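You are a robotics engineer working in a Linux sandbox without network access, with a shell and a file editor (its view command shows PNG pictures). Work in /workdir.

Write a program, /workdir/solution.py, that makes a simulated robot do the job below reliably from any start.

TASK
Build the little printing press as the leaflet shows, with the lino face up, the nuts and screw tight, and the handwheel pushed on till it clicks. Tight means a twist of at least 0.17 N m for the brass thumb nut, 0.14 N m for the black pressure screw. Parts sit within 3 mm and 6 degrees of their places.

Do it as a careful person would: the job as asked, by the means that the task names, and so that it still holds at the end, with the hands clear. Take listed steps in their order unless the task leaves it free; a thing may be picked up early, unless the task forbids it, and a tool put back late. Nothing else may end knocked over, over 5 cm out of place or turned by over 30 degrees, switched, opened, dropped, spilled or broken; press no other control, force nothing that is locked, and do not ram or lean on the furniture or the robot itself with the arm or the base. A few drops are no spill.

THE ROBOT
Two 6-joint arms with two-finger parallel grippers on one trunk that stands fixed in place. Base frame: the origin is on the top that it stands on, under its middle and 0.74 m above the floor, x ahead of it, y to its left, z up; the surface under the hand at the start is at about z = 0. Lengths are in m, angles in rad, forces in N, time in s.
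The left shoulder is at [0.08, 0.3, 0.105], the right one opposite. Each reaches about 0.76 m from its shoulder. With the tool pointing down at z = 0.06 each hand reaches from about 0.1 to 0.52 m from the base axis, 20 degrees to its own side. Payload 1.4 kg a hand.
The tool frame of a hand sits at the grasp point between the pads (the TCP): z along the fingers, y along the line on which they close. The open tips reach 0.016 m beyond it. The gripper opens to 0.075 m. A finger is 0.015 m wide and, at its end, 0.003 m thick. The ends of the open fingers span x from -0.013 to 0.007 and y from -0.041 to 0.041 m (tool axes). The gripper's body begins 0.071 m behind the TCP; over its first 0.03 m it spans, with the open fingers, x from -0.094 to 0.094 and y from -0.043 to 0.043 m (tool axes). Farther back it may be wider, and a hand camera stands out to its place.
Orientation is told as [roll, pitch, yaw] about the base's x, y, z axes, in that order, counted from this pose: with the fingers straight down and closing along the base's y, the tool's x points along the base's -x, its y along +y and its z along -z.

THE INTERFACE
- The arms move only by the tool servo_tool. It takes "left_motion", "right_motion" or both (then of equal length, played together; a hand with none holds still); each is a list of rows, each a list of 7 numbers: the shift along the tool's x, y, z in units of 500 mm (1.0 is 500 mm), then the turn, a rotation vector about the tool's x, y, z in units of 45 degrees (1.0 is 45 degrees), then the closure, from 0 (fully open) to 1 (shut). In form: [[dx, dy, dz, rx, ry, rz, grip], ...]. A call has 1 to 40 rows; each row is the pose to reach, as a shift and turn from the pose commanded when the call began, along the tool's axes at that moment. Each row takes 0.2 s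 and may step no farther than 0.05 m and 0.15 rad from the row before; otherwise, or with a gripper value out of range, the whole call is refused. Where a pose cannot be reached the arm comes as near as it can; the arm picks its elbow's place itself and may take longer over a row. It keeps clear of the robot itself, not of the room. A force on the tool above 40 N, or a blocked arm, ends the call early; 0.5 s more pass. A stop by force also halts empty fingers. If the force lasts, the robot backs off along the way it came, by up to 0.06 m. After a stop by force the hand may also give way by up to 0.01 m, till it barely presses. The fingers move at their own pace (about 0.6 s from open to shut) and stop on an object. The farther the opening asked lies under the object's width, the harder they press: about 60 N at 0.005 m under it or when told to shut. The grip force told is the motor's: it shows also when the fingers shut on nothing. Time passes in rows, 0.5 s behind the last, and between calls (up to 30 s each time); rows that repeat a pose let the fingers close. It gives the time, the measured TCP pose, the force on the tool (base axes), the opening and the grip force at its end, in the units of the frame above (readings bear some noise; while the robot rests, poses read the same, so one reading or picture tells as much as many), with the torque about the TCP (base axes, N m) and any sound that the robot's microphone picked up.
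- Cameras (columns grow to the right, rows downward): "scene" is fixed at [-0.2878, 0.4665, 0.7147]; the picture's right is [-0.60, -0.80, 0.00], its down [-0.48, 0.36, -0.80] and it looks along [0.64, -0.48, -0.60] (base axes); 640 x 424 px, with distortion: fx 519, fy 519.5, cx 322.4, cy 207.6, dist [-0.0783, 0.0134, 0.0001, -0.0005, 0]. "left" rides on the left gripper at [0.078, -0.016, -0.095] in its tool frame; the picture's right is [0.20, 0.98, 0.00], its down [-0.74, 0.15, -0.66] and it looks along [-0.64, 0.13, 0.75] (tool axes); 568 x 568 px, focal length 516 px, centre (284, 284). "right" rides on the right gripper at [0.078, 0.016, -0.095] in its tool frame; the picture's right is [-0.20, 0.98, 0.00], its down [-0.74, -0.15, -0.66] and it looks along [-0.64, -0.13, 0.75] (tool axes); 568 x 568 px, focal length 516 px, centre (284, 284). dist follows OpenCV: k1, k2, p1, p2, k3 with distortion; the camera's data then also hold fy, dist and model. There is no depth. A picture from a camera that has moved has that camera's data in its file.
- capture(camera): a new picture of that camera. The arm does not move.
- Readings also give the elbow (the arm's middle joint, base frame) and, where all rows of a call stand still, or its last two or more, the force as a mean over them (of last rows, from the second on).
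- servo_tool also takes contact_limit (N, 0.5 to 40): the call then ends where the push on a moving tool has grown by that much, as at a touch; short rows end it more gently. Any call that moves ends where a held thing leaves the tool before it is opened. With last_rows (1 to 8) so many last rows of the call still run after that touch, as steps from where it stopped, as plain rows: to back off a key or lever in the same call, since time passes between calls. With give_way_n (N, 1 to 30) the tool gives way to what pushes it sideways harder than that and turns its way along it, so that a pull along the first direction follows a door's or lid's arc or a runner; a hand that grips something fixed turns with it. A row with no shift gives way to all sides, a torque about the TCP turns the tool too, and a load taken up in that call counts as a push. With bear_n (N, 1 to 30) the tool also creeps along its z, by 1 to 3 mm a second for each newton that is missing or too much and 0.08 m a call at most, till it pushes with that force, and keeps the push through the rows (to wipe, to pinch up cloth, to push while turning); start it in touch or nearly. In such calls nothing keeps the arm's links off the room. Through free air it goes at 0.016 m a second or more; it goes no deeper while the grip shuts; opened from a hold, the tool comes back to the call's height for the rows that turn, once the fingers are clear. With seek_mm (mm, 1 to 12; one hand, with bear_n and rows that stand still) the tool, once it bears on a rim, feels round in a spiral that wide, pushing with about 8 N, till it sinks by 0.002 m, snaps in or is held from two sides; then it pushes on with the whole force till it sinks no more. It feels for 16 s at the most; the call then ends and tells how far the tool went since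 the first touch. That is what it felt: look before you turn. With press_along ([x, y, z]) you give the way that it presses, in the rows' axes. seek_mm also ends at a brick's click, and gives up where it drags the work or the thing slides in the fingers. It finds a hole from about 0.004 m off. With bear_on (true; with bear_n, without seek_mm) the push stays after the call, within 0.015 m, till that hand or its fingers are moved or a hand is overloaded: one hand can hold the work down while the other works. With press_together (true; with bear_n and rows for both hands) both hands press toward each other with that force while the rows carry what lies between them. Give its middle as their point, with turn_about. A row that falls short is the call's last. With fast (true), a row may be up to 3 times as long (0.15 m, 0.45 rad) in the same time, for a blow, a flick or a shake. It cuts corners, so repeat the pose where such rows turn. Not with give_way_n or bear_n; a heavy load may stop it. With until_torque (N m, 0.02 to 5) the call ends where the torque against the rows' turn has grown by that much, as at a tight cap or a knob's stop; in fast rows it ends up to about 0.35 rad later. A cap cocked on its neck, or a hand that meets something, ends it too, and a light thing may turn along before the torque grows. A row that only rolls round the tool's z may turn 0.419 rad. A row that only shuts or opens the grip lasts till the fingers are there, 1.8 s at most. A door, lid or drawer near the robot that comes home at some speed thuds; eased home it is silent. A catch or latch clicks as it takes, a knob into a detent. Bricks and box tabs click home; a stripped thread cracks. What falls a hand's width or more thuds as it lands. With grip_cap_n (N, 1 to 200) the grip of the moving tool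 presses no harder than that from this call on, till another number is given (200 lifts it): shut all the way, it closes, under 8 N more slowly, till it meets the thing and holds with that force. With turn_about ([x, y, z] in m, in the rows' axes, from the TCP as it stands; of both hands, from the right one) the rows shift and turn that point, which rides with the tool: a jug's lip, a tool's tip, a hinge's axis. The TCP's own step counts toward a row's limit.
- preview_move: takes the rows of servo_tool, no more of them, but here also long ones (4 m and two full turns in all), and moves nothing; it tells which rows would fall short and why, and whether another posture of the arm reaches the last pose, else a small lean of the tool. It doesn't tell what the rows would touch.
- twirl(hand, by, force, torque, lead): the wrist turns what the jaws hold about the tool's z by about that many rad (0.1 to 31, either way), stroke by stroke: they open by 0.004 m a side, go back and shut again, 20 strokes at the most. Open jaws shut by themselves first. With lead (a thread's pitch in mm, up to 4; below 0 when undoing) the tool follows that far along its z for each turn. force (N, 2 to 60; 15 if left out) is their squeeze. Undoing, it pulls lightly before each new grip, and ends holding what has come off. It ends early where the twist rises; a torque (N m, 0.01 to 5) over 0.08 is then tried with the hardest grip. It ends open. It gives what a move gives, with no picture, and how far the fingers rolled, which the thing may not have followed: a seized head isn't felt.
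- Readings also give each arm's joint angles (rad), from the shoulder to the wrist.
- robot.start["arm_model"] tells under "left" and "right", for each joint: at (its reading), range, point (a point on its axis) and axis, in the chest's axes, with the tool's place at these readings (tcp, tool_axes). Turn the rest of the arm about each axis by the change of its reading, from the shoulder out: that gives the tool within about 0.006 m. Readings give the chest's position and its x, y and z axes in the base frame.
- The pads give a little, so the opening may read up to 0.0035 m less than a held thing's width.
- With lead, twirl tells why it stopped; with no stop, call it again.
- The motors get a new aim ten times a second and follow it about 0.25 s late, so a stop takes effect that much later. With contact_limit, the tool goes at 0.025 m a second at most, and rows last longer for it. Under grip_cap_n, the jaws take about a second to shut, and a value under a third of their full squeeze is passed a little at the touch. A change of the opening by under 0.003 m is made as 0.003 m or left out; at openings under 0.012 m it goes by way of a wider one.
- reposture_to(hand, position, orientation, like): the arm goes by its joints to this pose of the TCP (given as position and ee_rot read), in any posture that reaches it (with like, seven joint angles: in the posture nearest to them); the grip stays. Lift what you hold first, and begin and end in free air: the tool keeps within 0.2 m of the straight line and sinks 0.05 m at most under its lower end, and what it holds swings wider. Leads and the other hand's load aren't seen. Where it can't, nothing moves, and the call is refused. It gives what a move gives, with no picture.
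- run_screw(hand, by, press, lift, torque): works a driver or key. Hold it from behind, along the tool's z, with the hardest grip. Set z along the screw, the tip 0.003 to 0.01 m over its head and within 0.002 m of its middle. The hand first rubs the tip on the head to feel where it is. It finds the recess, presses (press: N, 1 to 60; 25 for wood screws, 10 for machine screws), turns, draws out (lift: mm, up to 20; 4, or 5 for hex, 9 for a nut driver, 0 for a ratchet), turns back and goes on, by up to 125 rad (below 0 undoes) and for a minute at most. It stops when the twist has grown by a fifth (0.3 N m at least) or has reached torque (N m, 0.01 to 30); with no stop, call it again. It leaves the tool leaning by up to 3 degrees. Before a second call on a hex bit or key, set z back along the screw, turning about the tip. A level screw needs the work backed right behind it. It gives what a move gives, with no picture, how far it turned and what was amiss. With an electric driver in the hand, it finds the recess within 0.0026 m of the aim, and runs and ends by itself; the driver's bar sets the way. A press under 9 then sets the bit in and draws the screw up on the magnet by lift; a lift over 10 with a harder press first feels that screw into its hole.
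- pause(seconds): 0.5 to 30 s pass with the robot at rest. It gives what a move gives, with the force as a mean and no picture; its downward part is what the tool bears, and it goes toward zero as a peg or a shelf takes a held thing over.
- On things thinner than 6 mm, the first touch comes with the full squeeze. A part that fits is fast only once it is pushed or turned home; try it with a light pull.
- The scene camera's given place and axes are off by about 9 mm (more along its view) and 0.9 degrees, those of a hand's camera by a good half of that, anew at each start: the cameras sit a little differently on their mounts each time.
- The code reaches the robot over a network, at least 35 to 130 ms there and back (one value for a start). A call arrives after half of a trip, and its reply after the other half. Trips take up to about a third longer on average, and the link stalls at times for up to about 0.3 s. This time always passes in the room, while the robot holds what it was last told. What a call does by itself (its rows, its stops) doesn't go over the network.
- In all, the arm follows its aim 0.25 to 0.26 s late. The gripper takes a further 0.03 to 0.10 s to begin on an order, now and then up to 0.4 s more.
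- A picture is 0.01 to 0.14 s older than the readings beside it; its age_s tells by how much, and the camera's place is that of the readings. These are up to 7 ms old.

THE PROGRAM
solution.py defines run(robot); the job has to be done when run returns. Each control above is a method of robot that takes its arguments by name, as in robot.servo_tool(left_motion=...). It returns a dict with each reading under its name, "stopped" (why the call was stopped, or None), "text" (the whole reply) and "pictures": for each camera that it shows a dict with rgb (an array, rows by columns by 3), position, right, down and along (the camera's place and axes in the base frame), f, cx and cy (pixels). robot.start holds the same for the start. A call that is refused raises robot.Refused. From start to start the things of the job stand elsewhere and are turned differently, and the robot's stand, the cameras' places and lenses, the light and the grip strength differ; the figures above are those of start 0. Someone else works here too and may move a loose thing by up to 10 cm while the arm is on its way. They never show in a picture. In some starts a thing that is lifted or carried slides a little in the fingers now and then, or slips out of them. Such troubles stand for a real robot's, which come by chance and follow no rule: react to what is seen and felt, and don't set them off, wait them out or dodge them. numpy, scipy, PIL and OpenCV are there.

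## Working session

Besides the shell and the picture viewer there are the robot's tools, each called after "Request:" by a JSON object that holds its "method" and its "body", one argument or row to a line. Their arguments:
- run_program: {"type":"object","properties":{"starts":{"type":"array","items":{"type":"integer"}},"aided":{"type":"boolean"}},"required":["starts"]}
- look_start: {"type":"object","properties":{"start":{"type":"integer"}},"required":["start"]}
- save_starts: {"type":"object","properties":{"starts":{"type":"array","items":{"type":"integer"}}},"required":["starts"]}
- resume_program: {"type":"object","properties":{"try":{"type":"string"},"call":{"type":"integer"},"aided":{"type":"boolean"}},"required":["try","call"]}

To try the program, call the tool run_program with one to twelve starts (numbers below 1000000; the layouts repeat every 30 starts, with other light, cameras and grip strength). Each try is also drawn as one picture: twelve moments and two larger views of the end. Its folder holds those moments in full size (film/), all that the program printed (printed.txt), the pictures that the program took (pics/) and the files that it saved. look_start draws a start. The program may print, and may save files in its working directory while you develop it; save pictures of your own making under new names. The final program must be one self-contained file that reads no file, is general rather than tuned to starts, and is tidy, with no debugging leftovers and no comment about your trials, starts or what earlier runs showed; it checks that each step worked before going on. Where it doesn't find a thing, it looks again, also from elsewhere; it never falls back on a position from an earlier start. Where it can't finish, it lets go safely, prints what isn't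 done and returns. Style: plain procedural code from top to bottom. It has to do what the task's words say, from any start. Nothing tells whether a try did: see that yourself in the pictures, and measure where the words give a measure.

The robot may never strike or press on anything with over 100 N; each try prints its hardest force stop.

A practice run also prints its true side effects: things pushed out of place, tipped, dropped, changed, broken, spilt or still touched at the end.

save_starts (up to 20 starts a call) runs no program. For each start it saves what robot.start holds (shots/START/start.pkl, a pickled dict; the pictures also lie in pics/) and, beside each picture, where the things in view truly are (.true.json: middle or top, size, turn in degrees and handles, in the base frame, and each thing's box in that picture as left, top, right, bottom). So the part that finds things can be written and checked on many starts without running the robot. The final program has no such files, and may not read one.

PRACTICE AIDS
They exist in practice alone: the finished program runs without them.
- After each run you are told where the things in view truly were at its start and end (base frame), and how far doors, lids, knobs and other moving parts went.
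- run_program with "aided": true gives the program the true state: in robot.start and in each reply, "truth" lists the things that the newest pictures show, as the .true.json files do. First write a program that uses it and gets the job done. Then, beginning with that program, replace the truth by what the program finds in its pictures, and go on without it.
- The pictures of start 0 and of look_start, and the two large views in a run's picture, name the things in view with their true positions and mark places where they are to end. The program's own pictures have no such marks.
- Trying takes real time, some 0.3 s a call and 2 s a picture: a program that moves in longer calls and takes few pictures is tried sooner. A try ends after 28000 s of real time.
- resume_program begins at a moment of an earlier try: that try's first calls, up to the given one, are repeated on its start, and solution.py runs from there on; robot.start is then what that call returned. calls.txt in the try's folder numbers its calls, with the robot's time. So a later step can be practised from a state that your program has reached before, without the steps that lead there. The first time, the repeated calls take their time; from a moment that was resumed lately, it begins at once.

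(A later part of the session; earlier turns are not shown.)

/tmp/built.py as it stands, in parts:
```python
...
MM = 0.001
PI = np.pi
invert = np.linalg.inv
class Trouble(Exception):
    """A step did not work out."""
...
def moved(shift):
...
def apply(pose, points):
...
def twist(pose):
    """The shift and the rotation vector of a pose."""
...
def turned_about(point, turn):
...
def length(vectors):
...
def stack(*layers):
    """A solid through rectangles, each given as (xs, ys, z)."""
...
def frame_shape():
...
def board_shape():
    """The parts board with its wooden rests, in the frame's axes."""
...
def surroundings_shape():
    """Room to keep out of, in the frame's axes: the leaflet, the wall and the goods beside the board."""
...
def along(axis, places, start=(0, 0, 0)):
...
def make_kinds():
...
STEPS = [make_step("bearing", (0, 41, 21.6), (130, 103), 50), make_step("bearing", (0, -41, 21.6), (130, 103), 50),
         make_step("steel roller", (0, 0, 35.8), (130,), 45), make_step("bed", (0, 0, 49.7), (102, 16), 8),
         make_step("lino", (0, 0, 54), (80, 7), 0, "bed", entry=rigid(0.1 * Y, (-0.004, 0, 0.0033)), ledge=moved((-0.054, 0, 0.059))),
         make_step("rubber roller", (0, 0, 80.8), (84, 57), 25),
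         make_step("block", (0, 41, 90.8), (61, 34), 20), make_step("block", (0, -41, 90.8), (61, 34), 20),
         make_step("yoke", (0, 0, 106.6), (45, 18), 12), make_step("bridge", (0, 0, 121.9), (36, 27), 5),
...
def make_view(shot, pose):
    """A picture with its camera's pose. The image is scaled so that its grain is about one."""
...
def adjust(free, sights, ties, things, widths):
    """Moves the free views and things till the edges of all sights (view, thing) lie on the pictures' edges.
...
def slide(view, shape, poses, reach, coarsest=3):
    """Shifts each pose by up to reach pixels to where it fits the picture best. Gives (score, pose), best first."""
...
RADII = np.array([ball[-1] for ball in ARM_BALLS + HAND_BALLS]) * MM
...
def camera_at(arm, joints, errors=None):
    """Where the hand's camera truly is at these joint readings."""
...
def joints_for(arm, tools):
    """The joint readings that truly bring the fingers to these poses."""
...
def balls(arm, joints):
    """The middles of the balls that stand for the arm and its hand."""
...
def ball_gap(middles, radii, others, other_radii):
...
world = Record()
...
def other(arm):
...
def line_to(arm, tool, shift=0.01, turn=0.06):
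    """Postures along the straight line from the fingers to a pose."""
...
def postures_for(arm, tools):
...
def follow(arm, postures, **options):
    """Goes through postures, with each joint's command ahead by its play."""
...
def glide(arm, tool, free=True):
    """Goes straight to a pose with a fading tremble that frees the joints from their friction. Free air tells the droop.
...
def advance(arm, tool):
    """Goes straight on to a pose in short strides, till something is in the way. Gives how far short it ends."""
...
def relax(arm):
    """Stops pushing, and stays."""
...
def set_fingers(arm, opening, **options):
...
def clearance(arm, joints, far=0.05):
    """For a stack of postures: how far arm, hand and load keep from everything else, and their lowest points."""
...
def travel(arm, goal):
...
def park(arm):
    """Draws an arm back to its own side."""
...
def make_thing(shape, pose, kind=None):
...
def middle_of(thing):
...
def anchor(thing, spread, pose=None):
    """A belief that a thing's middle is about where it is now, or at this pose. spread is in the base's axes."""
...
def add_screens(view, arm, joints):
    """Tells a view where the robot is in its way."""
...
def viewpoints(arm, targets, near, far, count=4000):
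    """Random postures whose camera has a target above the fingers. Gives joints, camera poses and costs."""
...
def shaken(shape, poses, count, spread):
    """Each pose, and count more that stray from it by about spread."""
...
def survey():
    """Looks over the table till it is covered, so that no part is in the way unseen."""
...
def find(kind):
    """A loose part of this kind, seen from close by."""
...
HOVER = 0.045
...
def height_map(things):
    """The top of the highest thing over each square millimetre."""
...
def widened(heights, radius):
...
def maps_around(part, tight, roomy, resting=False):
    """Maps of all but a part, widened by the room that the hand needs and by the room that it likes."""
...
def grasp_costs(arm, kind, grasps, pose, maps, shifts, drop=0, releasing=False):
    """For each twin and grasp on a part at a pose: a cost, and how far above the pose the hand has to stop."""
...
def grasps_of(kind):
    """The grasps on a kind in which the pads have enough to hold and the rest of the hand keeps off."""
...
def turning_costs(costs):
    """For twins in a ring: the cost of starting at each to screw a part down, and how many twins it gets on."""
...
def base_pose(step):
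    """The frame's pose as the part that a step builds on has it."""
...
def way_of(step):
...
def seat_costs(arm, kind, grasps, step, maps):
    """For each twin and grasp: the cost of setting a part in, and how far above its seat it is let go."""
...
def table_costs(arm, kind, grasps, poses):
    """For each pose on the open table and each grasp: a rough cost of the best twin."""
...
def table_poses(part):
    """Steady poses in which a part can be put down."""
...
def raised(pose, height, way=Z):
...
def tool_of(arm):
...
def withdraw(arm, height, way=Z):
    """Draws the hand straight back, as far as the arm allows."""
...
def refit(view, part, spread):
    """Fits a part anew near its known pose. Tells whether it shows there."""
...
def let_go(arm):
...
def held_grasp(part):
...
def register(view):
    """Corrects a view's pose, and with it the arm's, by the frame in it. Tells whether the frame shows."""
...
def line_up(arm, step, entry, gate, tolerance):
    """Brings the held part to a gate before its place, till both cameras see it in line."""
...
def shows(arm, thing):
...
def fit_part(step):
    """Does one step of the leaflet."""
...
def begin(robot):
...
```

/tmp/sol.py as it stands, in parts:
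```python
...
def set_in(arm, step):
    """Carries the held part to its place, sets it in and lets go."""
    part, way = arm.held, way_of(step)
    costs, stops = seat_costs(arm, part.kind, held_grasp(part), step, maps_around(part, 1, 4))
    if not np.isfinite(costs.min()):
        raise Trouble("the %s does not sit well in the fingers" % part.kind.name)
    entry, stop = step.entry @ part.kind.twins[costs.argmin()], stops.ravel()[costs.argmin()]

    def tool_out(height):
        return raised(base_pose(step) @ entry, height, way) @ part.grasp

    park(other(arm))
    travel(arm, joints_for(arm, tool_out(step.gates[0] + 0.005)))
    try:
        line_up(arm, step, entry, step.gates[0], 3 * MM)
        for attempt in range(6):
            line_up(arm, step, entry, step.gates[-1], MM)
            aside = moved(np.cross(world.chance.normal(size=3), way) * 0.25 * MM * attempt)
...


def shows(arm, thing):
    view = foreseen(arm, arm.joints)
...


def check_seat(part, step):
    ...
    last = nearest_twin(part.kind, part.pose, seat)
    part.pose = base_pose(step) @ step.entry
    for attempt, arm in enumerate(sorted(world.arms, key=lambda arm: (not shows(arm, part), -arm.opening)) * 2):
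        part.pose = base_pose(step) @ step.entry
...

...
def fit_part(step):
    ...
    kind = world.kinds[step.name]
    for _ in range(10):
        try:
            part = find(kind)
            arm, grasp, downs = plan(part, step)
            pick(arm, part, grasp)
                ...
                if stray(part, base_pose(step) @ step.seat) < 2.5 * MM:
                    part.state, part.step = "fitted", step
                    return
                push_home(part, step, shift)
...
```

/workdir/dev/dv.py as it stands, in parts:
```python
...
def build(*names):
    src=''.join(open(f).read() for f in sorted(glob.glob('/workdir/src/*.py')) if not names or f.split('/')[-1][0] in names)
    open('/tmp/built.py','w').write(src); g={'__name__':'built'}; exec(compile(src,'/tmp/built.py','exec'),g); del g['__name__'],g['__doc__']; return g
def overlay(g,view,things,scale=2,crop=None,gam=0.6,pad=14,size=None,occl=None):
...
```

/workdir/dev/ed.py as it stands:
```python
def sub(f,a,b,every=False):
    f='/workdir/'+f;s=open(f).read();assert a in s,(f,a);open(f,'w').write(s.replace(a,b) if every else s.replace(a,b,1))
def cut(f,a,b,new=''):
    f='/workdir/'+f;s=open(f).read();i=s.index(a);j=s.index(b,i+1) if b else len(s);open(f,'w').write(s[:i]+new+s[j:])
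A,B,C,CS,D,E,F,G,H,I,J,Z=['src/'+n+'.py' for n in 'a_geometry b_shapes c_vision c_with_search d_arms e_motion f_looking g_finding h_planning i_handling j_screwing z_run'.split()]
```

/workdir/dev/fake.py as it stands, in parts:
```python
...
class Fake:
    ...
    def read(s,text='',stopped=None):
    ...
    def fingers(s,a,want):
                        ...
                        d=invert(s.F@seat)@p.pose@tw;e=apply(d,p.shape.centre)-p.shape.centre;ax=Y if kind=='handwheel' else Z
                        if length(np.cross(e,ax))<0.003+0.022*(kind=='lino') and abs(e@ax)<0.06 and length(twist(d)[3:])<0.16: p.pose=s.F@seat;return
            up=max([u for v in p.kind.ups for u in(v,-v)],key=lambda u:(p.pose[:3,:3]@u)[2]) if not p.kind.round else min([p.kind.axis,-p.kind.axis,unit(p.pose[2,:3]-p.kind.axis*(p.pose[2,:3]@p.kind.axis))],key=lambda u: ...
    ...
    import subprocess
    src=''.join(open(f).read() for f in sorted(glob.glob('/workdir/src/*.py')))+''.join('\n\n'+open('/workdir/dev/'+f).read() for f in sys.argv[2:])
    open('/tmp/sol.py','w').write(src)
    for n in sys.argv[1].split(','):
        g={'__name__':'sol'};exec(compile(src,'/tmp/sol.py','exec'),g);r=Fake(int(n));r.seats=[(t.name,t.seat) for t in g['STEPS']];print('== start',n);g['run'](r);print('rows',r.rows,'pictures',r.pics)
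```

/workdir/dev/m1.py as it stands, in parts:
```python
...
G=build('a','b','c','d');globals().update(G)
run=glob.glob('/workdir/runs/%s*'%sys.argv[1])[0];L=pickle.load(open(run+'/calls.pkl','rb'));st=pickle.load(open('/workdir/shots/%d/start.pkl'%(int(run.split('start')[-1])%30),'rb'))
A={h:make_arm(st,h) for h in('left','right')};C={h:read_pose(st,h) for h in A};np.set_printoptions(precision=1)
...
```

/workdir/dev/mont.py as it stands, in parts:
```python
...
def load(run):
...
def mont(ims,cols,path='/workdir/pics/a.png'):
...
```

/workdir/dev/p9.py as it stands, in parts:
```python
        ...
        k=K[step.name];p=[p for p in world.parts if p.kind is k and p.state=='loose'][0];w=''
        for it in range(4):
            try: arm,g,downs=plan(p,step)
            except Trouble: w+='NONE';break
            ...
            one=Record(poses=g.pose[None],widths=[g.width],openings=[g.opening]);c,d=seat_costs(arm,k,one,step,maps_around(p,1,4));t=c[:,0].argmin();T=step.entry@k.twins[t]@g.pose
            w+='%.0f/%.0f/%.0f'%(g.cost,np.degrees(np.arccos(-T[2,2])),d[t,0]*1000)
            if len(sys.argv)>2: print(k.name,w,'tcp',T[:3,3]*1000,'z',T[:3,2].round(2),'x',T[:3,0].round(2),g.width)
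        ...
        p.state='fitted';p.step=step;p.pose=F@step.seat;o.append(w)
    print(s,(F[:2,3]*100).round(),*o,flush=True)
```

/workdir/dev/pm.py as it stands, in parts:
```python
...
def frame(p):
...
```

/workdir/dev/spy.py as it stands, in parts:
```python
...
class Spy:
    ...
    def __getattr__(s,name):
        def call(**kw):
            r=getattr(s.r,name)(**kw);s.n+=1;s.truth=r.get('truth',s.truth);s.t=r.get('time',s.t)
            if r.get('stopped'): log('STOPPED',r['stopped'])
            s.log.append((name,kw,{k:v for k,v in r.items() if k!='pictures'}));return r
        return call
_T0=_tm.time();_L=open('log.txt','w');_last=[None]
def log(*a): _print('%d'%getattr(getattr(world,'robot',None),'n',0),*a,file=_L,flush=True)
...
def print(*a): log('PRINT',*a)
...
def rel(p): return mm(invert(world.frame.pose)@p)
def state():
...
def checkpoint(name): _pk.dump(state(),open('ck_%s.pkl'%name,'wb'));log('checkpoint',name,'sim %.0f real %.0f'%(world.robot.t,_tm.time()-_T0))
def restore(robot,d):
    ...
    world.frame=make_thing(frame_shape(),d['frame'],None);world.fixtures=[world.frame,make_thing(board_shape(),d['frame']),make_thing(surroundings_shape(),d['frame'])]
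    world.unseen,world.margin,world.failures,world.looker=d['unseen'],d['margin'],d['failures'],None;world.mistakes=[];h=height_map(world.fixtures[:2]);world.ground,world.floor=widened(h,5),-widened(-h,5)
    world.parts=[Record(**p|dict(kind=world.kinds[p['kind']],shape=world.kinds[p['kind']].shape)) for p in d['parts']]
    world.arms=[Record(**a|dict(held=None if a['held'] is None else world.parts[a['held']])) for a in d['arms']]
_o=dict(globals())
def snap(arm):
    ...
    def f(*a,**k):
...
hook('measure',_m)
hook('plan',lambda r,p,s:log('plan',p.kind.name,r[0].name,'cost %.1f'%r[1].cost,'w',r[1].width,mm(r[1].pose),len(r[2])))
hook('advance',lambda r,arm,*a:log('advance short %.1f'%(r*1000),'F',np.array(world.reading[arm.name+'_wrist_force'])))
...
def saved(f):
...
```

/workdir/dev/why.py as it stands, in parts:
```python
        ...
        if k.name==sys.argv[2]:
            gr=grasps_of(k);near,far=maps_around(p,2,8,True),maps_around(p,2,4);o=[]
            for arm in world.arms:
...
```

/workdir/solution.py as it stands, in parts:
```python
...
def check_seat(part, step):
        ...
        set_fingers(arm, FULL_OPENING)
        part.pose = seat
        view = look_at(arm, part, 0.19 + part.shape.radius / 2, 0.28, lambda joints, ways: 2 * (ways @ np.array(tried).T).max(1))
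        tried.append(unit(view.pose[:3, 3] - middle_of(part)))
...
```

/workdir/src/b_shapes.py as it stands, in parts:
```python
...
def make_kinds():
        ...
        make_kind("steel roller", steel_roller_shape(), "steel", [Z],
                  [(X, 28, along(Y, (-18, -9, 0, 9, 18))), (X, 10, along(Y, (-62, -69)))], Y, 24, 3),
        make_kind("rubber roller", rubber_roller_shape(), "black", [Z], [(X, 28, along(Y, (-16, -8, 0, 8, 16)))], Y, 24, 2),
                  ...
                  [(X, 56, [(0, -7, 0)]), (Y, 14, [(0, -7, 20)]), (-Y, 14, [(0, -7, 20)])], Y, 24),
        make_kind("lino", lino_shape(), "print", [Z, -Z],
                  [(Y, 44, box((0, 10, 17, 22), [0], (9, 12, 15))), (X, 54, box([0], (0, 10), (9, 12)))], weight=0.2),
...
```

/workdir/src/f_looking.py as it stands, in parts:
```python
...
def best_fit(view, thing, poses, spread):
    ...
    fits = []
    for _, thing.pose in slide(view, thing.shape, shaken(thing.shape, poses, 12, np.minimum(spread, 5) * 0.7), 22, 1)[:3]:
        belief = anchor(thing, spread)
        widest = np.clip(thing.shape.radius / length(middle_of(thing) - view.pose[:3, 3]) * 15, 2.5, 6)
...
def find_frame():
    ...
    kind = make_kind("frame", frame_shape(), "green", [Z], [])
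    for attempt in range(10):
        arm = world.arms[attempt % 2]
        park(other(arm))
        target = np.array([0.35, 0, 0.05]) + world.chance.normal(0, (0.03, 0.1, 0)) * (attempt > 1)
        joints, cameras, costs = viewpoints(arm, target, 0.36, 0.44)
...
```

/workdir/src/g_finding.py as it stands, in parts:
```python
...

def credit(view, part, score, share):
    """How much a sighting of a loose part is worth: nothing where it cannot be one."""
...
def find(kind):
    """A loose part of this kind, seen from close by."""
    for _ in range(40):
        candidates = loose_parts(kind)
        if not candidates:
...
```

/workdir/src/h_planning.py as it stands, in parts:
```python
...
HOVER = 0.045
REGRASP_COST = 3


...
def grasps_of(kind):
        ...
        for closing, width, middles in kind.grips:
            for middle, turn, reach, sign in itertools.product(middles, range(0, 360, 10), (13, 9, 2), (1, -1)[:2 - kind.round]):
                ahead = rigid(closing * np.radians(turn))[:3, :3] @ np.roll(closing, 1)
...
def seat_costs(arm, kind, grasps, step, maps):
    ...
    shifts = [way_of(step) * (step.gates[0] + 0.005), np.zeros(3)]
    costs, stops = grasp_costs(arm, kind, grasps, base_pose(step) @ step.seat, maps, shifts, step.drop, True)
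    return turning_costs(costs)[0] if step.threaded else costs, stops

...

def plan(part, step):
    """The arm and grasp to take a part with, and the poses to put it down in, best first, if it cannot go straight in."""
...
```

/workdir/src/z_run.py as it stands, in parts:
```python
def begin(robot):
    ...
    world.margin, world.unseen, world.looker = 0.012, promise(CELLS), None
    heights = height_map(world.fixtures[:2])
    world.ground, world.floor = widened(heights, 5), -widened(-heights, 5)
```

```bash
cd /workdir/dev; cat > /tmp/e1.py <<'EOF'
import sys; sys.path.insert(0,'/workdir/dev')
from ed import *
sub(H,"range(0, 360, 10)","np.arange(0, 360, 7.5)")
cut(H,"def plan(",None,'''def regrasp_costs(part, step, picks, seats, toll):
    """For each arm and grasp, the cost of going on by way of putting the part down, and the poses for that, with their costs."""
    kind, grasps = part.kind, grasps_of(part.kind)
    poses, maps = table_poses(part), maps_around(part, 2, 8)
    if step.ledge is not None:
        poses = np.vstack([[base_pose(step) @ step.ledge], poses])
    table = np.stack([table_costs(arm, kind, grasps, poses) for arm in world.arms], axis=1)
    checked = set()
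    while True:
        onward = seats
        for _ in range(4):
            values = (table + grasps.costs + onward).min((1, 2)) + toll
            through = table + values[:, None, None]
            onward = np.minimum(seats, through.min(0))
        first = (through + picks).min((1, 2)).argmin()
        second = (through + table[first] + grasps.costs).min((1, 2)).argmin()
        if {first, second} <= checked or len(checked) > 24:
            return poses, through
        for k in {first, second} - checked:
            checked.add(k)
            table[k] = [grasp_costs(arm, kind, grasps, poses[k], maps, [HOVER * Z, 0 * Z], MM)[0].min(0) for arm in world.arms]


def plan(part, step, toll):
    """The arm and grasp to take a part with, and the poses to put it down in, best first, if it cannot go straight in.

    toll is the cost of putting it down and taking it anew."""
    kind, grasps = part.kind, grasps_of(part.kind)
    near, far = maps_around(part, 2, 8, True), maps_around(part, 2, 4)
    picks, stops = np.swapaxes([grasp_costs(arm, kind, grasps, part.pose, near, [HOVER * Z, 0 * Z], 3 * MM) for arm in world.arms], 0, 1)
    picks += grasps.costs + 400 * stops
    onward = seats = np.array([seat_costs(arm, kind, grasps, step, far)[0].min(0) for arm in world.arms])
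    if not (picks.min(1) + seats).min() < (seats + grasps.costs).min() + toll + 1:
        poses, through = regrasp_costs(part, step, picks.min(1), seats, toll)
        onward = np.minimum(seats, through.min(0))
    totals = picks + onward[:, None]
    if not np.isfinite(totals.min()):
        raise Trouble("there is no way to take the %s to its place" % kind.name)
    a, t, g = np.unravel_index(totals.argmin(), totals.shape)
    pose = invert(part.pose) @ moved(stops[a, t, g] * Z) @ part.pose @ kind.twins[t] @ grasps.poses[g]
    grasp = Record(pose=pose, width=grasps.widths[g], opening=grasps.openings[g], cost=totals.min())
    if onward[a, g] == seats[a, g]:
        return world.arms[a], grasp, []
    return world.arms[a], grasp, [poses[k] for k in np.argsort(through[:, a, g])[:12] if np.isfinite(through[k, a, g])]
''')
sub(H,"REGRASP_COST = 3\n","")
sub(H,'"""For each arm and grasp, the cost of going on by way of putting the part down, and the poses for that, with their costs."""','"""Poses to put a part down in, and for each of them, each arm and each grasp the cost of going on that way."""')
sub('dev/p9.py',"plan(p,step)","plan(p,step,2.5+it)");sub('dev/p9.py',"range(4)","range(5)")
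sub('dev/p9.py',"*o,flush","*o,'%.0fs'%(time.time()-t0),flush")
sub('dev/p9.py',"d[t,0]*1000)","d[t,0]*1000)+'!'*int(g.width<12)")
sub('dev/spy.py',"lambda r,p,s:log('plan'","lambda r,p,s,t:log('plan'")
sub(B,"[(X, 28, along(Y, (-18, -9, 0, 9, 18))), (X, 10, along(Y, (-62, -69)))], Y, 24, 3)","[(X, 28, along(Y, range(-24, 25, 6))), (X, 10, along(Y, (-62, -69)))], Y, 24, 5)")
EOF
python /tmp/e1.py; export OMP_NUM_THREADS=1 OPENBLAS_NUM_THREADS=1; (python p9.py 0,6,9,10,12 > /tmp/a.txt &); python p9.py 14,19,20,21,24;sleep 20; cat /tmp/a.txt
```

```text
14 [33. -8.] R3/45/8 R3/30/9 R4/21/25 L4/38/0 R2/16/0 R1/21/1 L2/30/0 R2/22/0 L2/38/0 R1/23/0 R5/38/0 R3/23/0 LR3/60/0 R0/17/0 43s
19 [38. -3.] LL3/45/8 R3/38/7 R3/21/25 L3/30/0 RR4/62/0 R1/21/1 L2/30/0 RR2/22/0 L2/38/0 R1/38/0 R4/30/0 R3/30/0 LL3/53/0 R1/21/0 50s
20 [ 38. -13.] R3/45/8 LR3/38/7 R4/21/25 R4/45/0 LR2/16/0 R1/21/1 L4/38/4 R2/22/0 L2/45/0 R1/30/0 NONE R3/30/0 L5/60/0 R0/31/0 59s
21 [38. -8.] LL3/45/8 R3/38/7 R3/21/25 L4/45/0 R2/16/0 R1/21/1 R2/30/0 R2/22/0 L2/38/0 R1/30/0 R3/30/0 R3/30/0 R5/90/0 R0/17/0 32s
24 [38. -3.] R3/38/14 R3/30/9 R3/21/25 L3/30/0 LR4/62/0 R1/21/1 L2/30/0 R3/45/2 L2/38/0 R1/23/0 R3/30/0 R3/30/0 L3/53/0 R1/21/0 30s
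0 [ 38. -13.] L4/52/13 R3/38/7 R4/21/25 R4/45/0 R3/16/0 R1/21/1 R3/22/0 R3/15/2 L2/45/0 R2/38/0 R5/38/0 R3/23/0 L4/90/0 R0/31/0 36s
6 [33. -8.] L3/45/8 RRR3/38/7 R4/21/25 L4/38/0 RR2/16/0 R1/21/1 L2/30/0 R2/22/0 L2/38/0 R1/23/0 R3/30/0 R3/23/0 R5/60/0 R0/17/0 45s
9 [33.  2.] R3/45/8 L3/30/3 R3/21/25 LR3/38/0 L2/16/0 R1/21/1 L2/22/0 L2/30/0 L2/15/0 R1/30/0 R3/30/0 R3/30/0 L3/60/0 R1/37/0 29s
10 [ 33. -13.] R3/38/14 R2/38/7 R4/21/25 R4/38/0 R2/9/0 R1/21/1 R2/22/0 R2/45/3 L2/38/0 R1/30/0 R3/23/0 R3/23/0 LR3/53/0 R0/17/0 30s
12 [38. -3.] LLR3/45/8 R3/45/5 R3/21/25 L3/30/0 RR4/62/0 R1/21/1 L2/30/0 R2/38/1 L2/38/0 R1/38/0 R4/30/0 R3/30/0 L4/68/0 R1/21/0 42s
```

```bash
cd /workdir/dev; cat > /tmp/e1.py <<'EOF'
import sys; sys.path.insert(0,'/workdir/dev')
from ed import *
sub(H,'''    costs, stops = grasp_costs(arm, kind, grasps, base_pose(step) @ step.seat, maps, shifts, step.drop, True)
''','''    places = [step.seat] + [step.entry] * (step.entry is not step.seat)
    costs, stops = np.max([grasp_costs(arm, kind, grasps, base_pose(step) @ place, maps, shifts, step.drop, True) for place in places], 0)
''')
cut(I,"    entry, stop = step.entry @","def shows(",'''    twin, stop = part.kind.twins[costs.argmin()], stops.ravel()[costs.argmin()]

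    def tool_out(place, height):
        return raised(base_pose(step) @ place @ twin, height, way) @ part.grasp

    park(other(arm))
    travel(arm, joints_for(arm, tool_out(step.entry, step.gates[0] + 0.005)))
    try:
        line_up(arm, step, step.entry @ twin, step.gates[0], 3 * MM)
        for attempt in range(6):
            line_up(arm, step, step.entry @ twin, step.gates[-1], MM)
            aside = moved(np.cross(world.chance.normal(size=3), way) * 0.25 * MM * attempt)
            if step.threaded:
                return screw_down(arm, step, tool_out(step.seat, 0))
            if step.name == "handwheel":
                return push_on(arm, step, tool_out(step.seat, 0))
            if (glide(arm, aside @ tool_out(step.entry, max(step.gates[-1] - 0.012, stop - MM)), False) @ way < 2.5 * MM
                    and advance(arm, tool_out(step.seat, stop - MM)) < 5 * MM
                    and glide(arm, tool_out(step.seat, stop - MM), False) @ way < 3.5 * MM):
                return let_go(arm)
        world.failures.append(tool_out(step.seat, 0))
        raise Trouble("the %s does not go in" % part.kind.name)
    finally:
        withdraw(arm, (tool_out(step.entry, step.gates[0] + 0.005) - tool_of(arm))[:3, 3] @ way, way)


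''')
sub(I,"    part.pose = base_pose(step) @ step.entry\n    for attempt","    part.pose = seat\n    for attempt")
sub(I,"        part.pose = base_pose(step) @ step.entry\n","        part.pose = seat\n")
sub(F,'''    for _, thing.pose in slide(view, thing.shape, shaken(thing.shape, poses, 12, np.minimum(spread, 5) * 0.7), 22, 1)[:3]:
''','''    starts = slide(view, thing.shape, shaken(thing.shape, poses, 12, np.minimum(spread, 5) * 0.7), 22, 1)
    for thing.pose in [pose for _, pose in starts[:3]] + [poses[0]]:
''')
sub(I,'''    for _ in range(10):
        try:
            part = find(kind)
            arm, grasp, downs = plan(part, step)''','''    for attempt in range(10):
        try:
            part = find(kind)
            arm, grasp, downs = plan(part, step, 2.5 + attempt)''')
sub(I,'''part.state, part.step = "fitted", step
                    return''','''part.state, part.step = "fitted", step
                    return map_ground()''')
sub(Z,'''    heights = height_map(world.fixtures[:2])
    world.ground, world.floor = widened(heights, 5), -widened(-heights, 5)
''','''    map_ground()
''')
sub(G,'''def credit(''','''def map_ground():
    """Notes the highest and the lowest level that a loose part can rest on, all over the table."""
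    world.ground = widened(height_map(world.fixtures[:2] + [part for part in world.parts if part.state == "fitted"]), 5)
    world.floor = -widened(-height_map(world.fixtures[1:2]), 5)


def credit(''')
sub('dev/spy.py',";h=height_map(world.fixtures[:2]);world.ground,world.floor=widened(h,5),-widened(-h,5)","")
sub('dev/spy.py',"_o=dict(globals())","    map_ground()\n_o=dict(globals())")
sub('dev/spy.py',"r=getattr(s.r,name)(**kw);","""assert _tm.time()-_T0<LIMIT,'time is up'
            r=getattr(s.r,name)(**kw);""")
sub('dev/spy.py',"_T0=_tm.time();","LIMIT=6000;_T0=_tm.time();")
sub('dev/spy.py',"            s.log.append(","            if name!='capture' and any(w in r.get('text','') for w in ('sound','click','thud','crack','heard')): log('SOUND',[l for l in r['text'].split('\\n') if any(w in l for w in ('sound','click','thud','crack','heard'))])\n            s.log.append(")
sub('dev/why.py',"maps_around(p,2,8,True)","maps_around(p,2,8,True)")
EOF
python /tmp/e1.py; cat > x4.py <<'EOF'
def ft(arm): return 'F',np.array(world.reading[arm.name+'_wrist_force']),'T',np.array(world.reading[arm.name+'_wrist_torque'])*100,'w %.1f g %.0f'%(arm.opening*1000,world.reading[arm.name+'_grasp_force'])
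def screw_down(arm,step,goal):
    part=arm.held;centre=(base_pose(step)@step.seat)[:3,3];checkpoint('screw%d'%world.robot.n)
    def tool(angle,height): return raised(turned_about(centre,-angle*Z)@goal,height)
    def now():
        d=tool_of(arm)@invert(goal);return -twist(d)[5],(apply(d,centre)-centre)*1000
    one=held_grasp(part);one.poses=(invert(base_pose(step)@step.seat)@goal)[None]
    c=grasp_costs(arm,part.kind,one,base_pose(step)@step.seat,maps_around(part,1,4),[Z*step.gates[-1],0*Z],0,True)[0]
    span=max(turning_costs(c)[1][0,0],3)*PI/12;log('span',span)
    glide(arm,tool(0,step.gates[-1]-0.008),False);a,h=now();log('touch',h,*ft(arm));h=h[2]*MM
    for k in range(45):
        n=int(span/0.12)+1
        ok=follow(arm,postures_for(arm,[tool(span*(i+1)/n,h-2.5*MM) for i in range(n)]),until_torque=0.1,grip_cap_n=15)
        a,e=now();log('stroke',k,ok,'%.2f'%a,e,*ft(arm));h=e[2]*MM
        if not ok and h<4*MM or h<-3*MM: break
        if k in(0,3): 
            p0=tool_of(arm);glide(arm,raised(p0,4*MM),False);log('pull',now()[1],*ft(arm));glide(arm,p0,False)
        relax(arm);set_fingers(arm,(part.width+8)*MM)
        follow(arm,postures_for(arm,[tool(a*(1-(i+1)/n),max(h,0)) for i in range(n)]))
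        if k%3==0:
            arm.held=None;part.pose=raised(base_pose(step)@step.seat,h);v=snap(other(arm));keep=other(arm).offset
            if register(v): refit(v,part,(1,1,3,2,2,2))
            arm.held=part
        set_fingers(arm,0);set_fingers(arm,0)
    checkpoint('snug%d'%world.robot.n)
    relax(arm);set_fingers(arm,(part.width+8)*MM);follow(arm,postures_for(arm,[tool(a*(1-(i+1)/n),max(h,0)) for i in range(n)]));set_fingers(arm,0,grip_cap_n=200);set_fingers(arm,0);log('hard',*ft(arm))
    ok=follow(arm,postures_for(arm,[tool(0.025*(i+1),h) for i in range(40)]),until_torque=0.22);log('tighten',ok,now(),*ft(arm))
    let_go(arm)
def push_on(arm,step,goal):
    checkpoint('wheel%d'%world.robot.n);way=way_of(step)
    for d in (9,6,3,0,-3,-6,-10,-14,-18,-22):
        e=glide(arm,raised(goal,d*MM,way),False);log('push',d,*ft(arm))
        v=snap(other(arm));f=make_thing(world.frame.shape,world.frame.pose,world.frame.kind);adjust([f],[(v,f)],[anchor(f,(5,5,1,1,1,3))],world.parts,np.geomspace(7,1,10));m=rel(f.pose);log('frame',m)
        if 'click' in world.reading['text'] or length(m[:3])>3: break
    let_go(arm)
def explore(robot):
    begin(robot);checkpoint('cal');survey();checkpoint('survey')
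    for p in world.parts: log(p.kind.name,'%.2f'%p.credit,(middle_of(p)-world.frame.pose[:3,3])*1000)
    for k,step in enumerate(STEPS[:STOP]):
        try: fit_part(step)
        except Trouble as t:
            print(t)
            if step.name!='lino': break
        checkpoint('s%d'%k)
STOP=14
run=saved(explore)
EOF
echo "STOP=10" > stop10.py; export OMP_NUM_THREADS=1 OPENBLAS_NUM_THREADS=1; mkdir -p /tmp/w2; (cd /tmp/w2; timeout 500 python /workdir/dev/fake.py 2 spy.py x4.py stop10.py > out.txt 2>&1 &) ; sleep 5; cd /tmp/w;  timeout 500 python /workdir/dev/fake.py 24 spy.py x4.py stop10.py; grep -a "PRINT\|plan\|seat\|checkp" log.txt | cut -c1-140; cat /tmp/w2/out.txt;  grep -a "PRINT" /tmp/w2/log.txt
```

```text
32 checkpoint cal sim 0 real 12
67 checkpoint survey sim 0 real 37
69 plan bearing right cost 3.5 w 18 [-13.3  -0.   35.5   0.  142.5  -0. ] 0
101 seat bearing [-0.1  0.9  0.6] 0.88/0.92/0.98 [-0.1 41.9 22.2 -0.2  0.1 -0.2]
101 checkpoint s0 sim 0 real 45
103 plan bearing right cost 2.6 w 18 [ -1.9  -0.   30.2  -0.  150.    0. ] 0
137 seat bearing [0.  0.8 0.2] 0.91/0.91/0.90 [  0.1 -40.2  21.8   0.3  -0.3   0.2]
137 checkpoint s1 sim 0 real 51
140 plan steel roller right cost 3.6 w 28 [  -4.4  -14.2    7.6 -109.5  105.7  -21.8] 0
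173 seat steel roller [-0.   0.1  0.2] 0.87/0.93/0.76 [-0.   0.1 36.1  0.2 -0.   0.1]
173 checkpoint s2 sim 0 real 64
175 plan bed left cost 3.6 w 58 [-54.7   0.   16.7   0.  142.5  -0. ] 0
202 seat bed [ 0.1 -0.2  0.4] 0.88/0.72/0.94 [ 0.1 -0.2 50.1  0.1 -0.  -0. ]
202 checkpoint s3 sim 0 real 69
205 plan lino left cost 7.5 w 44 [ 14.4  -0.   19.9 176.5   0.  -35.1] 12
333 PRINT no lino was found
401 PRINT there is no way to take the lino to its place
523 PRINT no lino was found
636 PRINT no lino was found
747 PRINT no lino was found
860 PRINT no lino was found
261 PRINT there is no way to take the lino to its place
379 PRINT no lino was found
381 PRINT there is no way to take the lino to its place
383 PRINT there is no way to take the lino to its place
503 PRINT no lino was found
509 PRINT the left arm was stopped on its way
629 PRINT no lino was found
739 PRINT no lino was found
853 PRINT no lino was found
```

```bash
cd /tmp/w; grep -av glide log.txt | awk '$1>=203 && $1<=260' | cut -c1-150 | head -40; echo; grep -av glide /tmp/w2/log.txt | awk '$1>=215 && $1<=262' | cut -c1-150 | head -40; grep -n "def regrasp_costs\|def map_ground" /workdir/src/*.py; ls /workdir/dev/x4.py
```

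```text
205 examine lino 1.47 0.99/1.00/0.93 [-123.5  325.7    0.3   -0.1    0.1  111.9]
205 plan lino left cost 7.5 w 44 [ 14.4  -0.   19.9 176.5   0.  -35.1] 12
206 fingers 56 -> 55.6
208 refit True 1.00/1.00/0.94 [-123.2  325.9    0.3    0.     0.   112. ]
210 refit True 1.00/1.00/0.94 [-123.1  325.9    0.2   -0.     0.   112. ]
211   press [0.6 0.3 0.9] F [0. 0. 0.]
212 fingers 0 -> 43.7
214 held 1.00 [  14.2   -0.    20.4 -176.5   -0.1   35. ]
218 advance short -3.8 F [0. 0. 0.]
220 fingers 51 -> 51.0
224 examine lino 1.02 0.71/0.65/0.52 [-44.    6.7  47.3 -12.1   5.4 177.3]
226 examine lino 0.00 0.39/0.54/0.45 [-44.    6.7  47.3 -12.1   5.4 177.3]
243 examine lino 1.12 0.74/1.00/0.59 [ 21.1 306.4  24.5 176.3   0.2   1.1]
246 examine lino 1.08 0.81/1.00/0.59 [ 31.8 299.1  19.1 167.2  -1.3   1.3]
251 examine lino 1.10 0.72/1.00/0.59 [ -19.2  306.3   27.4 -173.9   -3.2   -9. ]
254 examine lino 1.00 0.85/0.76/0.61 [ -13.4  298.4   12.  -173.3   -0.     0.1]
260 examine lino 1.08 0.80/1.00/0.60 [-14.6 305.9  18.  173.8  -0.1  -0.1]

215 refit True 0.84/1.00/0.95 [-182.   264.6   -2.4    7.6    2.4   34. ]
217 refit True 1.00/1.00/0.95 [-181.9  264.7   -2.6    7.7    2.4   34. ]
218   press [-0.2  0.2 -0.1] F [0. 0. 0.]
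219 fingers 0 -> 43.6
221 held 0.99 [-22.1  -0.   19.1   0.  150.    0.1]
225 advance short -4.5 F [0. 0. 0.]
227 fingers 51 -> 51.0
230 examine lino 0.00 0.21/0.48/0.30 [-54.9  -0.3  44.   -0.3   0.4   0. ]
233 examine lino 0.00 0.22/0.53/0.30 [-54.9  -0.3  44.   -0.3   0.4   0. ]
246 examine lino 1.18 0.81/1.00/0.60 [  19.5  301.2   27.8 -179.9   -0.    -0.6]
249 examine lino 1.15 0.87/0.87/0.56 [  31.7  295.8   15.7 -173.3   -2.9    5.4]
253 examine lino 1.17 0.83/1.00/0.59 [  17.7  301.8   29.2 -179.8    0.     0.3]
255 examine lino 1.10 0.78/1.00/0.57 [ 30.  292.6  20.6 179.   -0.3   0.4]
261 examine lino 1.20 0.83/1.00/0.58 [ -14.2  294.2   20.1 -174.3   -0.1   -0.5]
261 PRINT there is no way to take the lino to its place
/workdir/src/g_finding.py:46:def map_ground():
/workdir/src/h_planning.py:152:def regrasp_costs(part, step, picks, seats, toll):
/workdir/dev/x4.py
```

```bash
cd /workdir/dev; cat > /tmp/e1.py <<'EOF'
import sys; sys.path.insert(0,'/workdir/dev')
from ed import *
sub('dev/fake.py',"0.003+0.022*(kind=='lino')","0.003+0.003*(kind=='lino')")
sub('dev/fake.py',"for t in g['STEPS']];","for t in g['STEPS']]+[(t.name,t.ledge) for t in g['STEPS'] if t.ledge is not None];")
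sub(B,'"print", [Z, -Z],','"print", [Z],')
sub(G,"for _ in range(40):\n        candidates","for _ in range(30):\n        candidates")
sub(I,'''        try:
            part = find(kind)
''','''        part = find(kind)
        try:
''')
EOF
python /tmp/e1.py; export OMP_NUM_THREADS=1 OPENBLAS_NUM_THREADS=1; (cd /tmp/w2; timeout 400 python /workdir/dev/fake.py 2 spy.py x4.py stop10.py > out.txt 2>&1 &) ; sleep 5; cd /tmp/w;  timeout 400 python /workdir/dev/fake.py 24 spy.py x4.py stop10.py; grep -a "PRINT\|plan\|seat" log.txt | cut -c1-140; cat /tmp/w2/out.txt;  grep -a "PRINT" /tmp/w2/log.txt
```

```text
== start 24
  !! right bearing hits board by 2.7
  (put bearing down, drop -13)
  !! left hand hits frame by 2.4
  !! right bearing hits frame by 2.1
  !! right hand hits steel roller by 7.3
  !! left bed hits frame by 2.4
  !! left hand hits bed by 2.5
  !! left lino hits bed by 4.5
  !! right rubber roller hits frame by 2.2
  !! left yoke hits block by 2.2
  !! right bridge hits board by 4.9
  !! right bridge hits frame by 4.9
real 158 s cpu 147 s calls 426
rows 3302 pictures 128
65 plan bearing right cost 3.5 w 18 [-13.3   0.   35.5   0.  142.5   0. ] 0
80 PRINT the left arm finds no place to look from
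89 plan bearing left cost 3.4 w 18 [-13.3  -0.   35.5   0.  142.5  -0. ] 0
122 seat bearing [ 0.  -0.2  0.1] 0.94/0.91/0.96 [ 0.  40.8 21.7 -0.1 -0.   0.1]
125 plan bearing right cost 2.7 w 18 [ -1.9  -0.   30.2  -0.  150.   -0. ] 0
158 seat bearing [ 0.  -0.1 -0.2] 0.90/0.90/0.94 [  0.1 -41.   21.4   0.3  -0.3   0.3]
162 plan steel roller right cost 3.6 w 28 [   0.   -14.2    8.8 -123.4  123.4    8.1] 0
195 seat steel roller [-0.2  0.1  0. ] 0.79/0.66/0.79 [-0.2  0.1 35.8 -0.   0.  -0.2]
197 plan bed left cost 3.5 w 58 [-54.7  -0.   16.7   0.  142.5  -0. ] 0
224 seat bed [ 0.  -0.4  0.2] 0.82/0.57/0.93 [ 0.  -0.4 49.9  0.   0.1  0.1]
228 plan lino left cost 7.6 w 44 [ 14.4   0.   19.9 176.5  -0.  -35.1] 12
247 plan lino right cost 4.4 w 44 [-29.4   0.   19.1   0.  112.5  -0. ] 0
280 seat lino [ 0.3 -0.1 -0.2] 0.90/0.73/0.82 [ 0.3 -0.  53.9 -0.1 -0.1 -0.1]
282 plan rubber roller right cost 0.6 w 28 [  -2.2   -3.3    8.1 -114.3  110.4   -0. ] 0
308 seat rubber roller [ 0.8  2.  -0.3] 0.92/0.59/0.97 [ 0.8  2.  80.5 -0.1  0.  -0.3]
311 plan block left cost 1.9 w 18 [ 11.4   0.   19.3 173.9  -0.  -46.6] 0
338 seat block [ 0.   0.3 -0.2] 0.81/0.80/0.98 [ 0.  41.2 90.6 -0.2  0.  -0.2]
342 plan block right cost 3.3 w 18 [ -7.1   0.   17.7  -0.  135.   -0. ] 0
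370 seat block [-0.2 -0.2 -0.1] 0.81/0.80/0.89 [ -0.3 -41.1  90.7   0.1   0.5  -1.3]
373 plan yoke left cost 2.1 w 28 [  0.1   7.4  18.4 110.4 110.4 -29.6] 0
398 seat yoke [-0.4 -0.8  0.2] 0.84/0.82/0.92 [ -0.3  -0.8 106.8   0.5  -0.2   1.3]
401 plan bridge right cost 1.2 w 52 [  0.  -10.3  10.5 114.9 114.9 -22.9] 0
426 seat bridge [0.2 0.1 0. ] 0.96/0.97/0.99 [  0.2   0.1 121.9   0.   -0.1  -0.1]
184 PRINT the right arm finds no place to look from
318 PRINT the rubber roller is not seen in its place
```

```bash
cd /tmp/w; grep -av glide log.txt | awk '$1>=66 && $1<=82' | cut -c1-150; grep -av glide /tmp/w2/log.txt | awk '($1>=176 && $1<=185)||($1>=300&&$1<=325)' | cut -c1-150; cat /workdir/dev/sv.py /workdir/dev/mont.py; cat /tmp/w2/out.txt
```

```text
66 fingers 30 -> 30.0
69 refit True 0.93/0.84/0.92 [-163.8    9.     1.5   -0.7    0.   140.1]
71 refit True 0.86/1.00/0.91 [-165.5   10.7    0.3    0.     0.2  141. ]
72   press [0.1 0.1 0.3] F [0. 0. 0.]
73 fingers 0 -> 18.0
75 held 0.90 [-13.   -0.1  35.4  -0.1 142.6   0.1]
80 PRINT the left arm finds no place to look from
176 refit True 0.96/1.00/1.00 [  9.4 299.9  10.2  -0.   -0.1 180. ]
177   press [ 0.7 -0.4  0.1] F [0. 0. 0.]
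178 fingers 0 -> 57.5
180 held 0.96 [  54.3   -0.    16.4 -170.4   -0.1   57.6]
184 PRINT the right arm finds no place to look from
300 advance short -1.1 F [0. 0. 0.]
301   press [ 0.1  0.2 -0.2] F [0. 0. 0.]
303 fingers 35 -> 35.0
318 PRINT the rubber roller is not seen in its place
from fake import *
G=build();globals().update(G)
def survey(run):
    V,F=pickle.load(open(glob.glob(f'/workdir/runs/{run}/survey.pkl')[0],'rb'));out=[]
    for d in V:
        v=make_view(dict(rgb=d['rgb'],f=d['f'],cx=284,cy=284),d['pose']);v.white=d['white'];v.balls=d['balls'];v.screens=[(fingers_shape(75),invert(d['eye']),0.0007)];v.hand=d['hand'];v.joints=d['joints']
        T=d['truth'];v.truth=[t for t in (T['things'] if isinstance(T,dict) else T or []) if t['name'] in NAMES];out.append(v)
    return out,F
if __name__=='__main__':
    V,F=survey(sys.argv[1]);print([v.white.astype(int).tolist() for v in V[::3]])
    mont([cv2.resize(v.rgb.astype(np.uint8)[:380],None,fx=.5,fy=.5,interpolation=cv2.INTER_AREA)[::-1,::-1] for v in V[:20]],5)
import pickle,cv2,numpy as np,sys
def load(run):
    import glob
    return pickle.load(open(glob.glob(f'/workdir/runs/{int(run):03d}_*/data.pkl')[0],'rb'))
def bright(im,g=0.6):
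    return (255*(im/255.)**g).astype(np.uint8)
def mont(ims,cols,path='/workdir/pics/a.png'):
    H=max(i.shape[0] for i in ims);W=max(i.shape[1] for i in ims)
    ims=[np.pad(i,((0,H-i.shape[0]),(0,W-i.shape[1]),(0,0))) for i in ims]
    while len(ims)%cols: ims.append(ims[0]*0)
    cv2.imwrite(path,np.vstack([np.hstack(ims[i:i+cols]) for i in range(0,len(ims),cols)])[...,::-1])
== start 2
  !! right hand hits frame by 2.6
  !! right bearing hits frame by 2.4
  !! right hand hits steel roller by 6.6
  !! left hand hits board by 2.6
  !! left bed hits board by 2.1
  (put bed down, drop -14)
  !! right lino hits board by 3.3
  !! right hand hits bed by 2.4
  !! right lino hits bed by 4.9
  (put rubber roller down, drop 67)
real 204 s cpu 191 s calls 401
rows 3298 pictures 123
```

```bash
cd /workdir/dev; cat > st.py <<'EOF'
# offline: load the program with a saved state.  from st import *; v=state_at(dir,n)
import sys,os; sys.path.insert(0,'/workdir/dev')
from dv import *
import glob as _g
_src=''.join(open(f).read() for f in sorted(_g.glob('/workdir/src/*.py')))
open('/tmp/built.py','w').write(_src);exec(compile(_src,'/tmp/built.py','exec'),globals())
def rundir(d): return d if '/' in d else _g.glob('/workdir/runs/%s*'%d.replace(':','_start'))[0]
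def load_state(d):
    world.kinds,world.chance=getattr(world,'kinds',None) or make_kinds(),np.random.default_rng(0)
    if not hasattr(world,'_sh'): world._sh=frame_shape(),board_shape(),surroundings_shape()
    world.fixtures=[make_thing(s,d['frame']) for s in world._sh];world.frame=world.fixtures[0]
    world.unseen,world.margin,world.failures,world.looker=d['unseen'],d['margin'],d['failures'],None;world.mistakes=[]
    world.parts=[Record(**p|dict(kind=world.kinds[p['kind']],shape=world.kinds[p['kind']].shape)) for p in d['parts']]
    world.arms=[Record(**a|dict(held=None if a['held'] is None else world.parts[a['held']])) for a in d['arms']]
    map_ground()
def state_at(run,n):
    r=rundir(run);d=pickle.load(open(f'{r}/v/{n:04d}.pkl','rb'));load_state(d);arm=[a for a in world.arms if a.name==d['arm']][0]
    rgb=cv2.imread(f'{r}/v/{n:04d}.png')[...,::-1]
    v=add_screens(make_view(dict(rgb=rgb,f=arm.sample.f,cx=arm.sample.centre[0]+.5,cy=arm.sample.centre[1]+.5),camera_at(arm,arm.joints)),arm,arm.joints)
    v.arm,v.joints,v.white,v.truth,v.n=arm,arm.joints,d['white'],d['truth'],n;return v
def mm(T): return np.r_[twist(T)[:3]*1000,np.degrees(twist(T)[3:])].round(1)
def rel(p): return mm(invert(world.frame.pose)@p)
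EOF
cat > /tmp/d1.py <<'EOF'
import sys; sys.path.insert(0,'/workdir/dev')
from st import *
v=state_at('/tmp/w',75);arm=v.arm;part=arm.held;step=STEPS[0];w=other(arm)
costs, stops = seat_costs(arm, part.kind, held_grasp(part), step, maps_around(part, 1, 4));tw=part.kind.twins[costs.argmin()]
T=lambda h:raised(base_pose(step)@step.seat@tw,h)@part.grasp
arm.joints=joints_for(arm,T(0.13));part.pose=tool_of(arm)@invert(part.grasp);print(arm.joints,w.joints)
path=line_to(arm,T(0),0.03);swept=balls(arm,path).reshape(-1,3)
j,c,co=viewpoints(w,middle_of(part),0.18,0.27);print(len(j))
room=ball_gap(balls(w,j),RADII,swept,np.tile(RADII,len(path)));print((room>0.015).sum())
r,l=clearance(w,j[room>0.015]);print(np.sort(r)[::-1][:20],(l>0.042).sum())
EOF
python /tmp/d1.py; ls /tmp/w/v | awk -F. '$1>70 && $1<90' | xargs
```

```text
[0.851 0.373 1.112 1.192 2.084 0.808] [ 0.548 -0.294  1.758  1.368  1.575 -0.004]
395
3
[0.042 0.038 0.025] 3
0071.pkl 0071.png 0072.pkl 0072.png 0073.pkl 0073.png 0074.pkl 0074.png 0075.pkl 0075.png 0078.pkl 0078.png 0079.pkl 0079.png 0080.pkl 0080.png 0081.pkl 0081.png 0083.pkl 0083.png 0084.pkl 0084.png 0085.pkl 0085.png 0087.pkl 0087.png 0088.pkl 0088.png 0089.pkl 0089.png
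```

```bash
cd /workdir/dev; cat > ov.py <<'EOF'
# python ov.py DIR lo hi [cols size]  montage of overlays
import sys,glob,cv2,os; from mont import mont
d=sys.argv[1];d=d if '/' in d else glob.glob('/workdir/runs/%s*'%d.replace(':','_start'))[0]
fs=[f for f in sorted(glob.glob(d+'/o/*.jpg')) if any(int(r.split('-')[0])<=int(f[-8:-4])<=int(r.split('-')[-1]) for r in sys.argv[2].split(','))]
s=int(sys.argv[4]) if len(sys.argv)>4 else 400
mont([cv2.resize(cv2.imread(f),(s,s),interpolation=cv2.INTER_AREA)[...,::-1] for f in fs],min(len(fs),int(sys.argv[3]) if len(sys.argv)>3 else 3));print(len(fs))
EOF
grep -av glide /tmp/w2/log.txt | awk '($1>=272&&$1<=300)' | cut -c1-150; python ov.py /tmp/w2 286-300 3 330
```

```text
273 fingers 51 -> 51.0
275 seat lino [-0.  -0.1  0. ] 0.84/0.35/0.70 [-0.1  0.1 54.1 -0.2 -0.  -0.1]
275 checkpoint s4 sim 0 real 116
278 examine rubber roller 1.44 0.92/1.00/0.98 [ -29.3 -195.9   19.     4.3    1.2  179.5]
278 plan rubber roller right cost 0.8 w 28 [  -0.    -3.3    8.4 -119.3  119.3   15.7] 0
279 fingers 40 -> 39.7
281 refit True 0.96/0.88/0.99 [ -29.4 -195.5   19.8   -4.3   -0.4 -179.9]
283 refit True 0.97/0.99/0.99 [ -29.3 -195.3   20.1    4.3    0.1  179.9]
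284   press [0.3 0.1 0.2] F [0. 0. 0.]
285 fingers 0 -> 27.7
287 held 0.99 [  -0.1   -3.3    8.1 -119.3  119.1   15.5]
294 measure 0.91/0.85:0.89 0.97/0.78:0.92 [ -0.3  -0.6 165.2   0.1 -14.9  -0.2] grasp [ 0.  -3.2  8. ]
297 measure 0.92/0.85:0.94 0.96/0.70:0.92 [  0.1  -0.  138.2   0.1 -15.   -0.1] grasp [-0.  -3.3  8. ]
298   press [-0.1  0.2 -0.3] F [0. 0. 0.]
300 advance short -1.1 F [0. 0. 0.]
5
```

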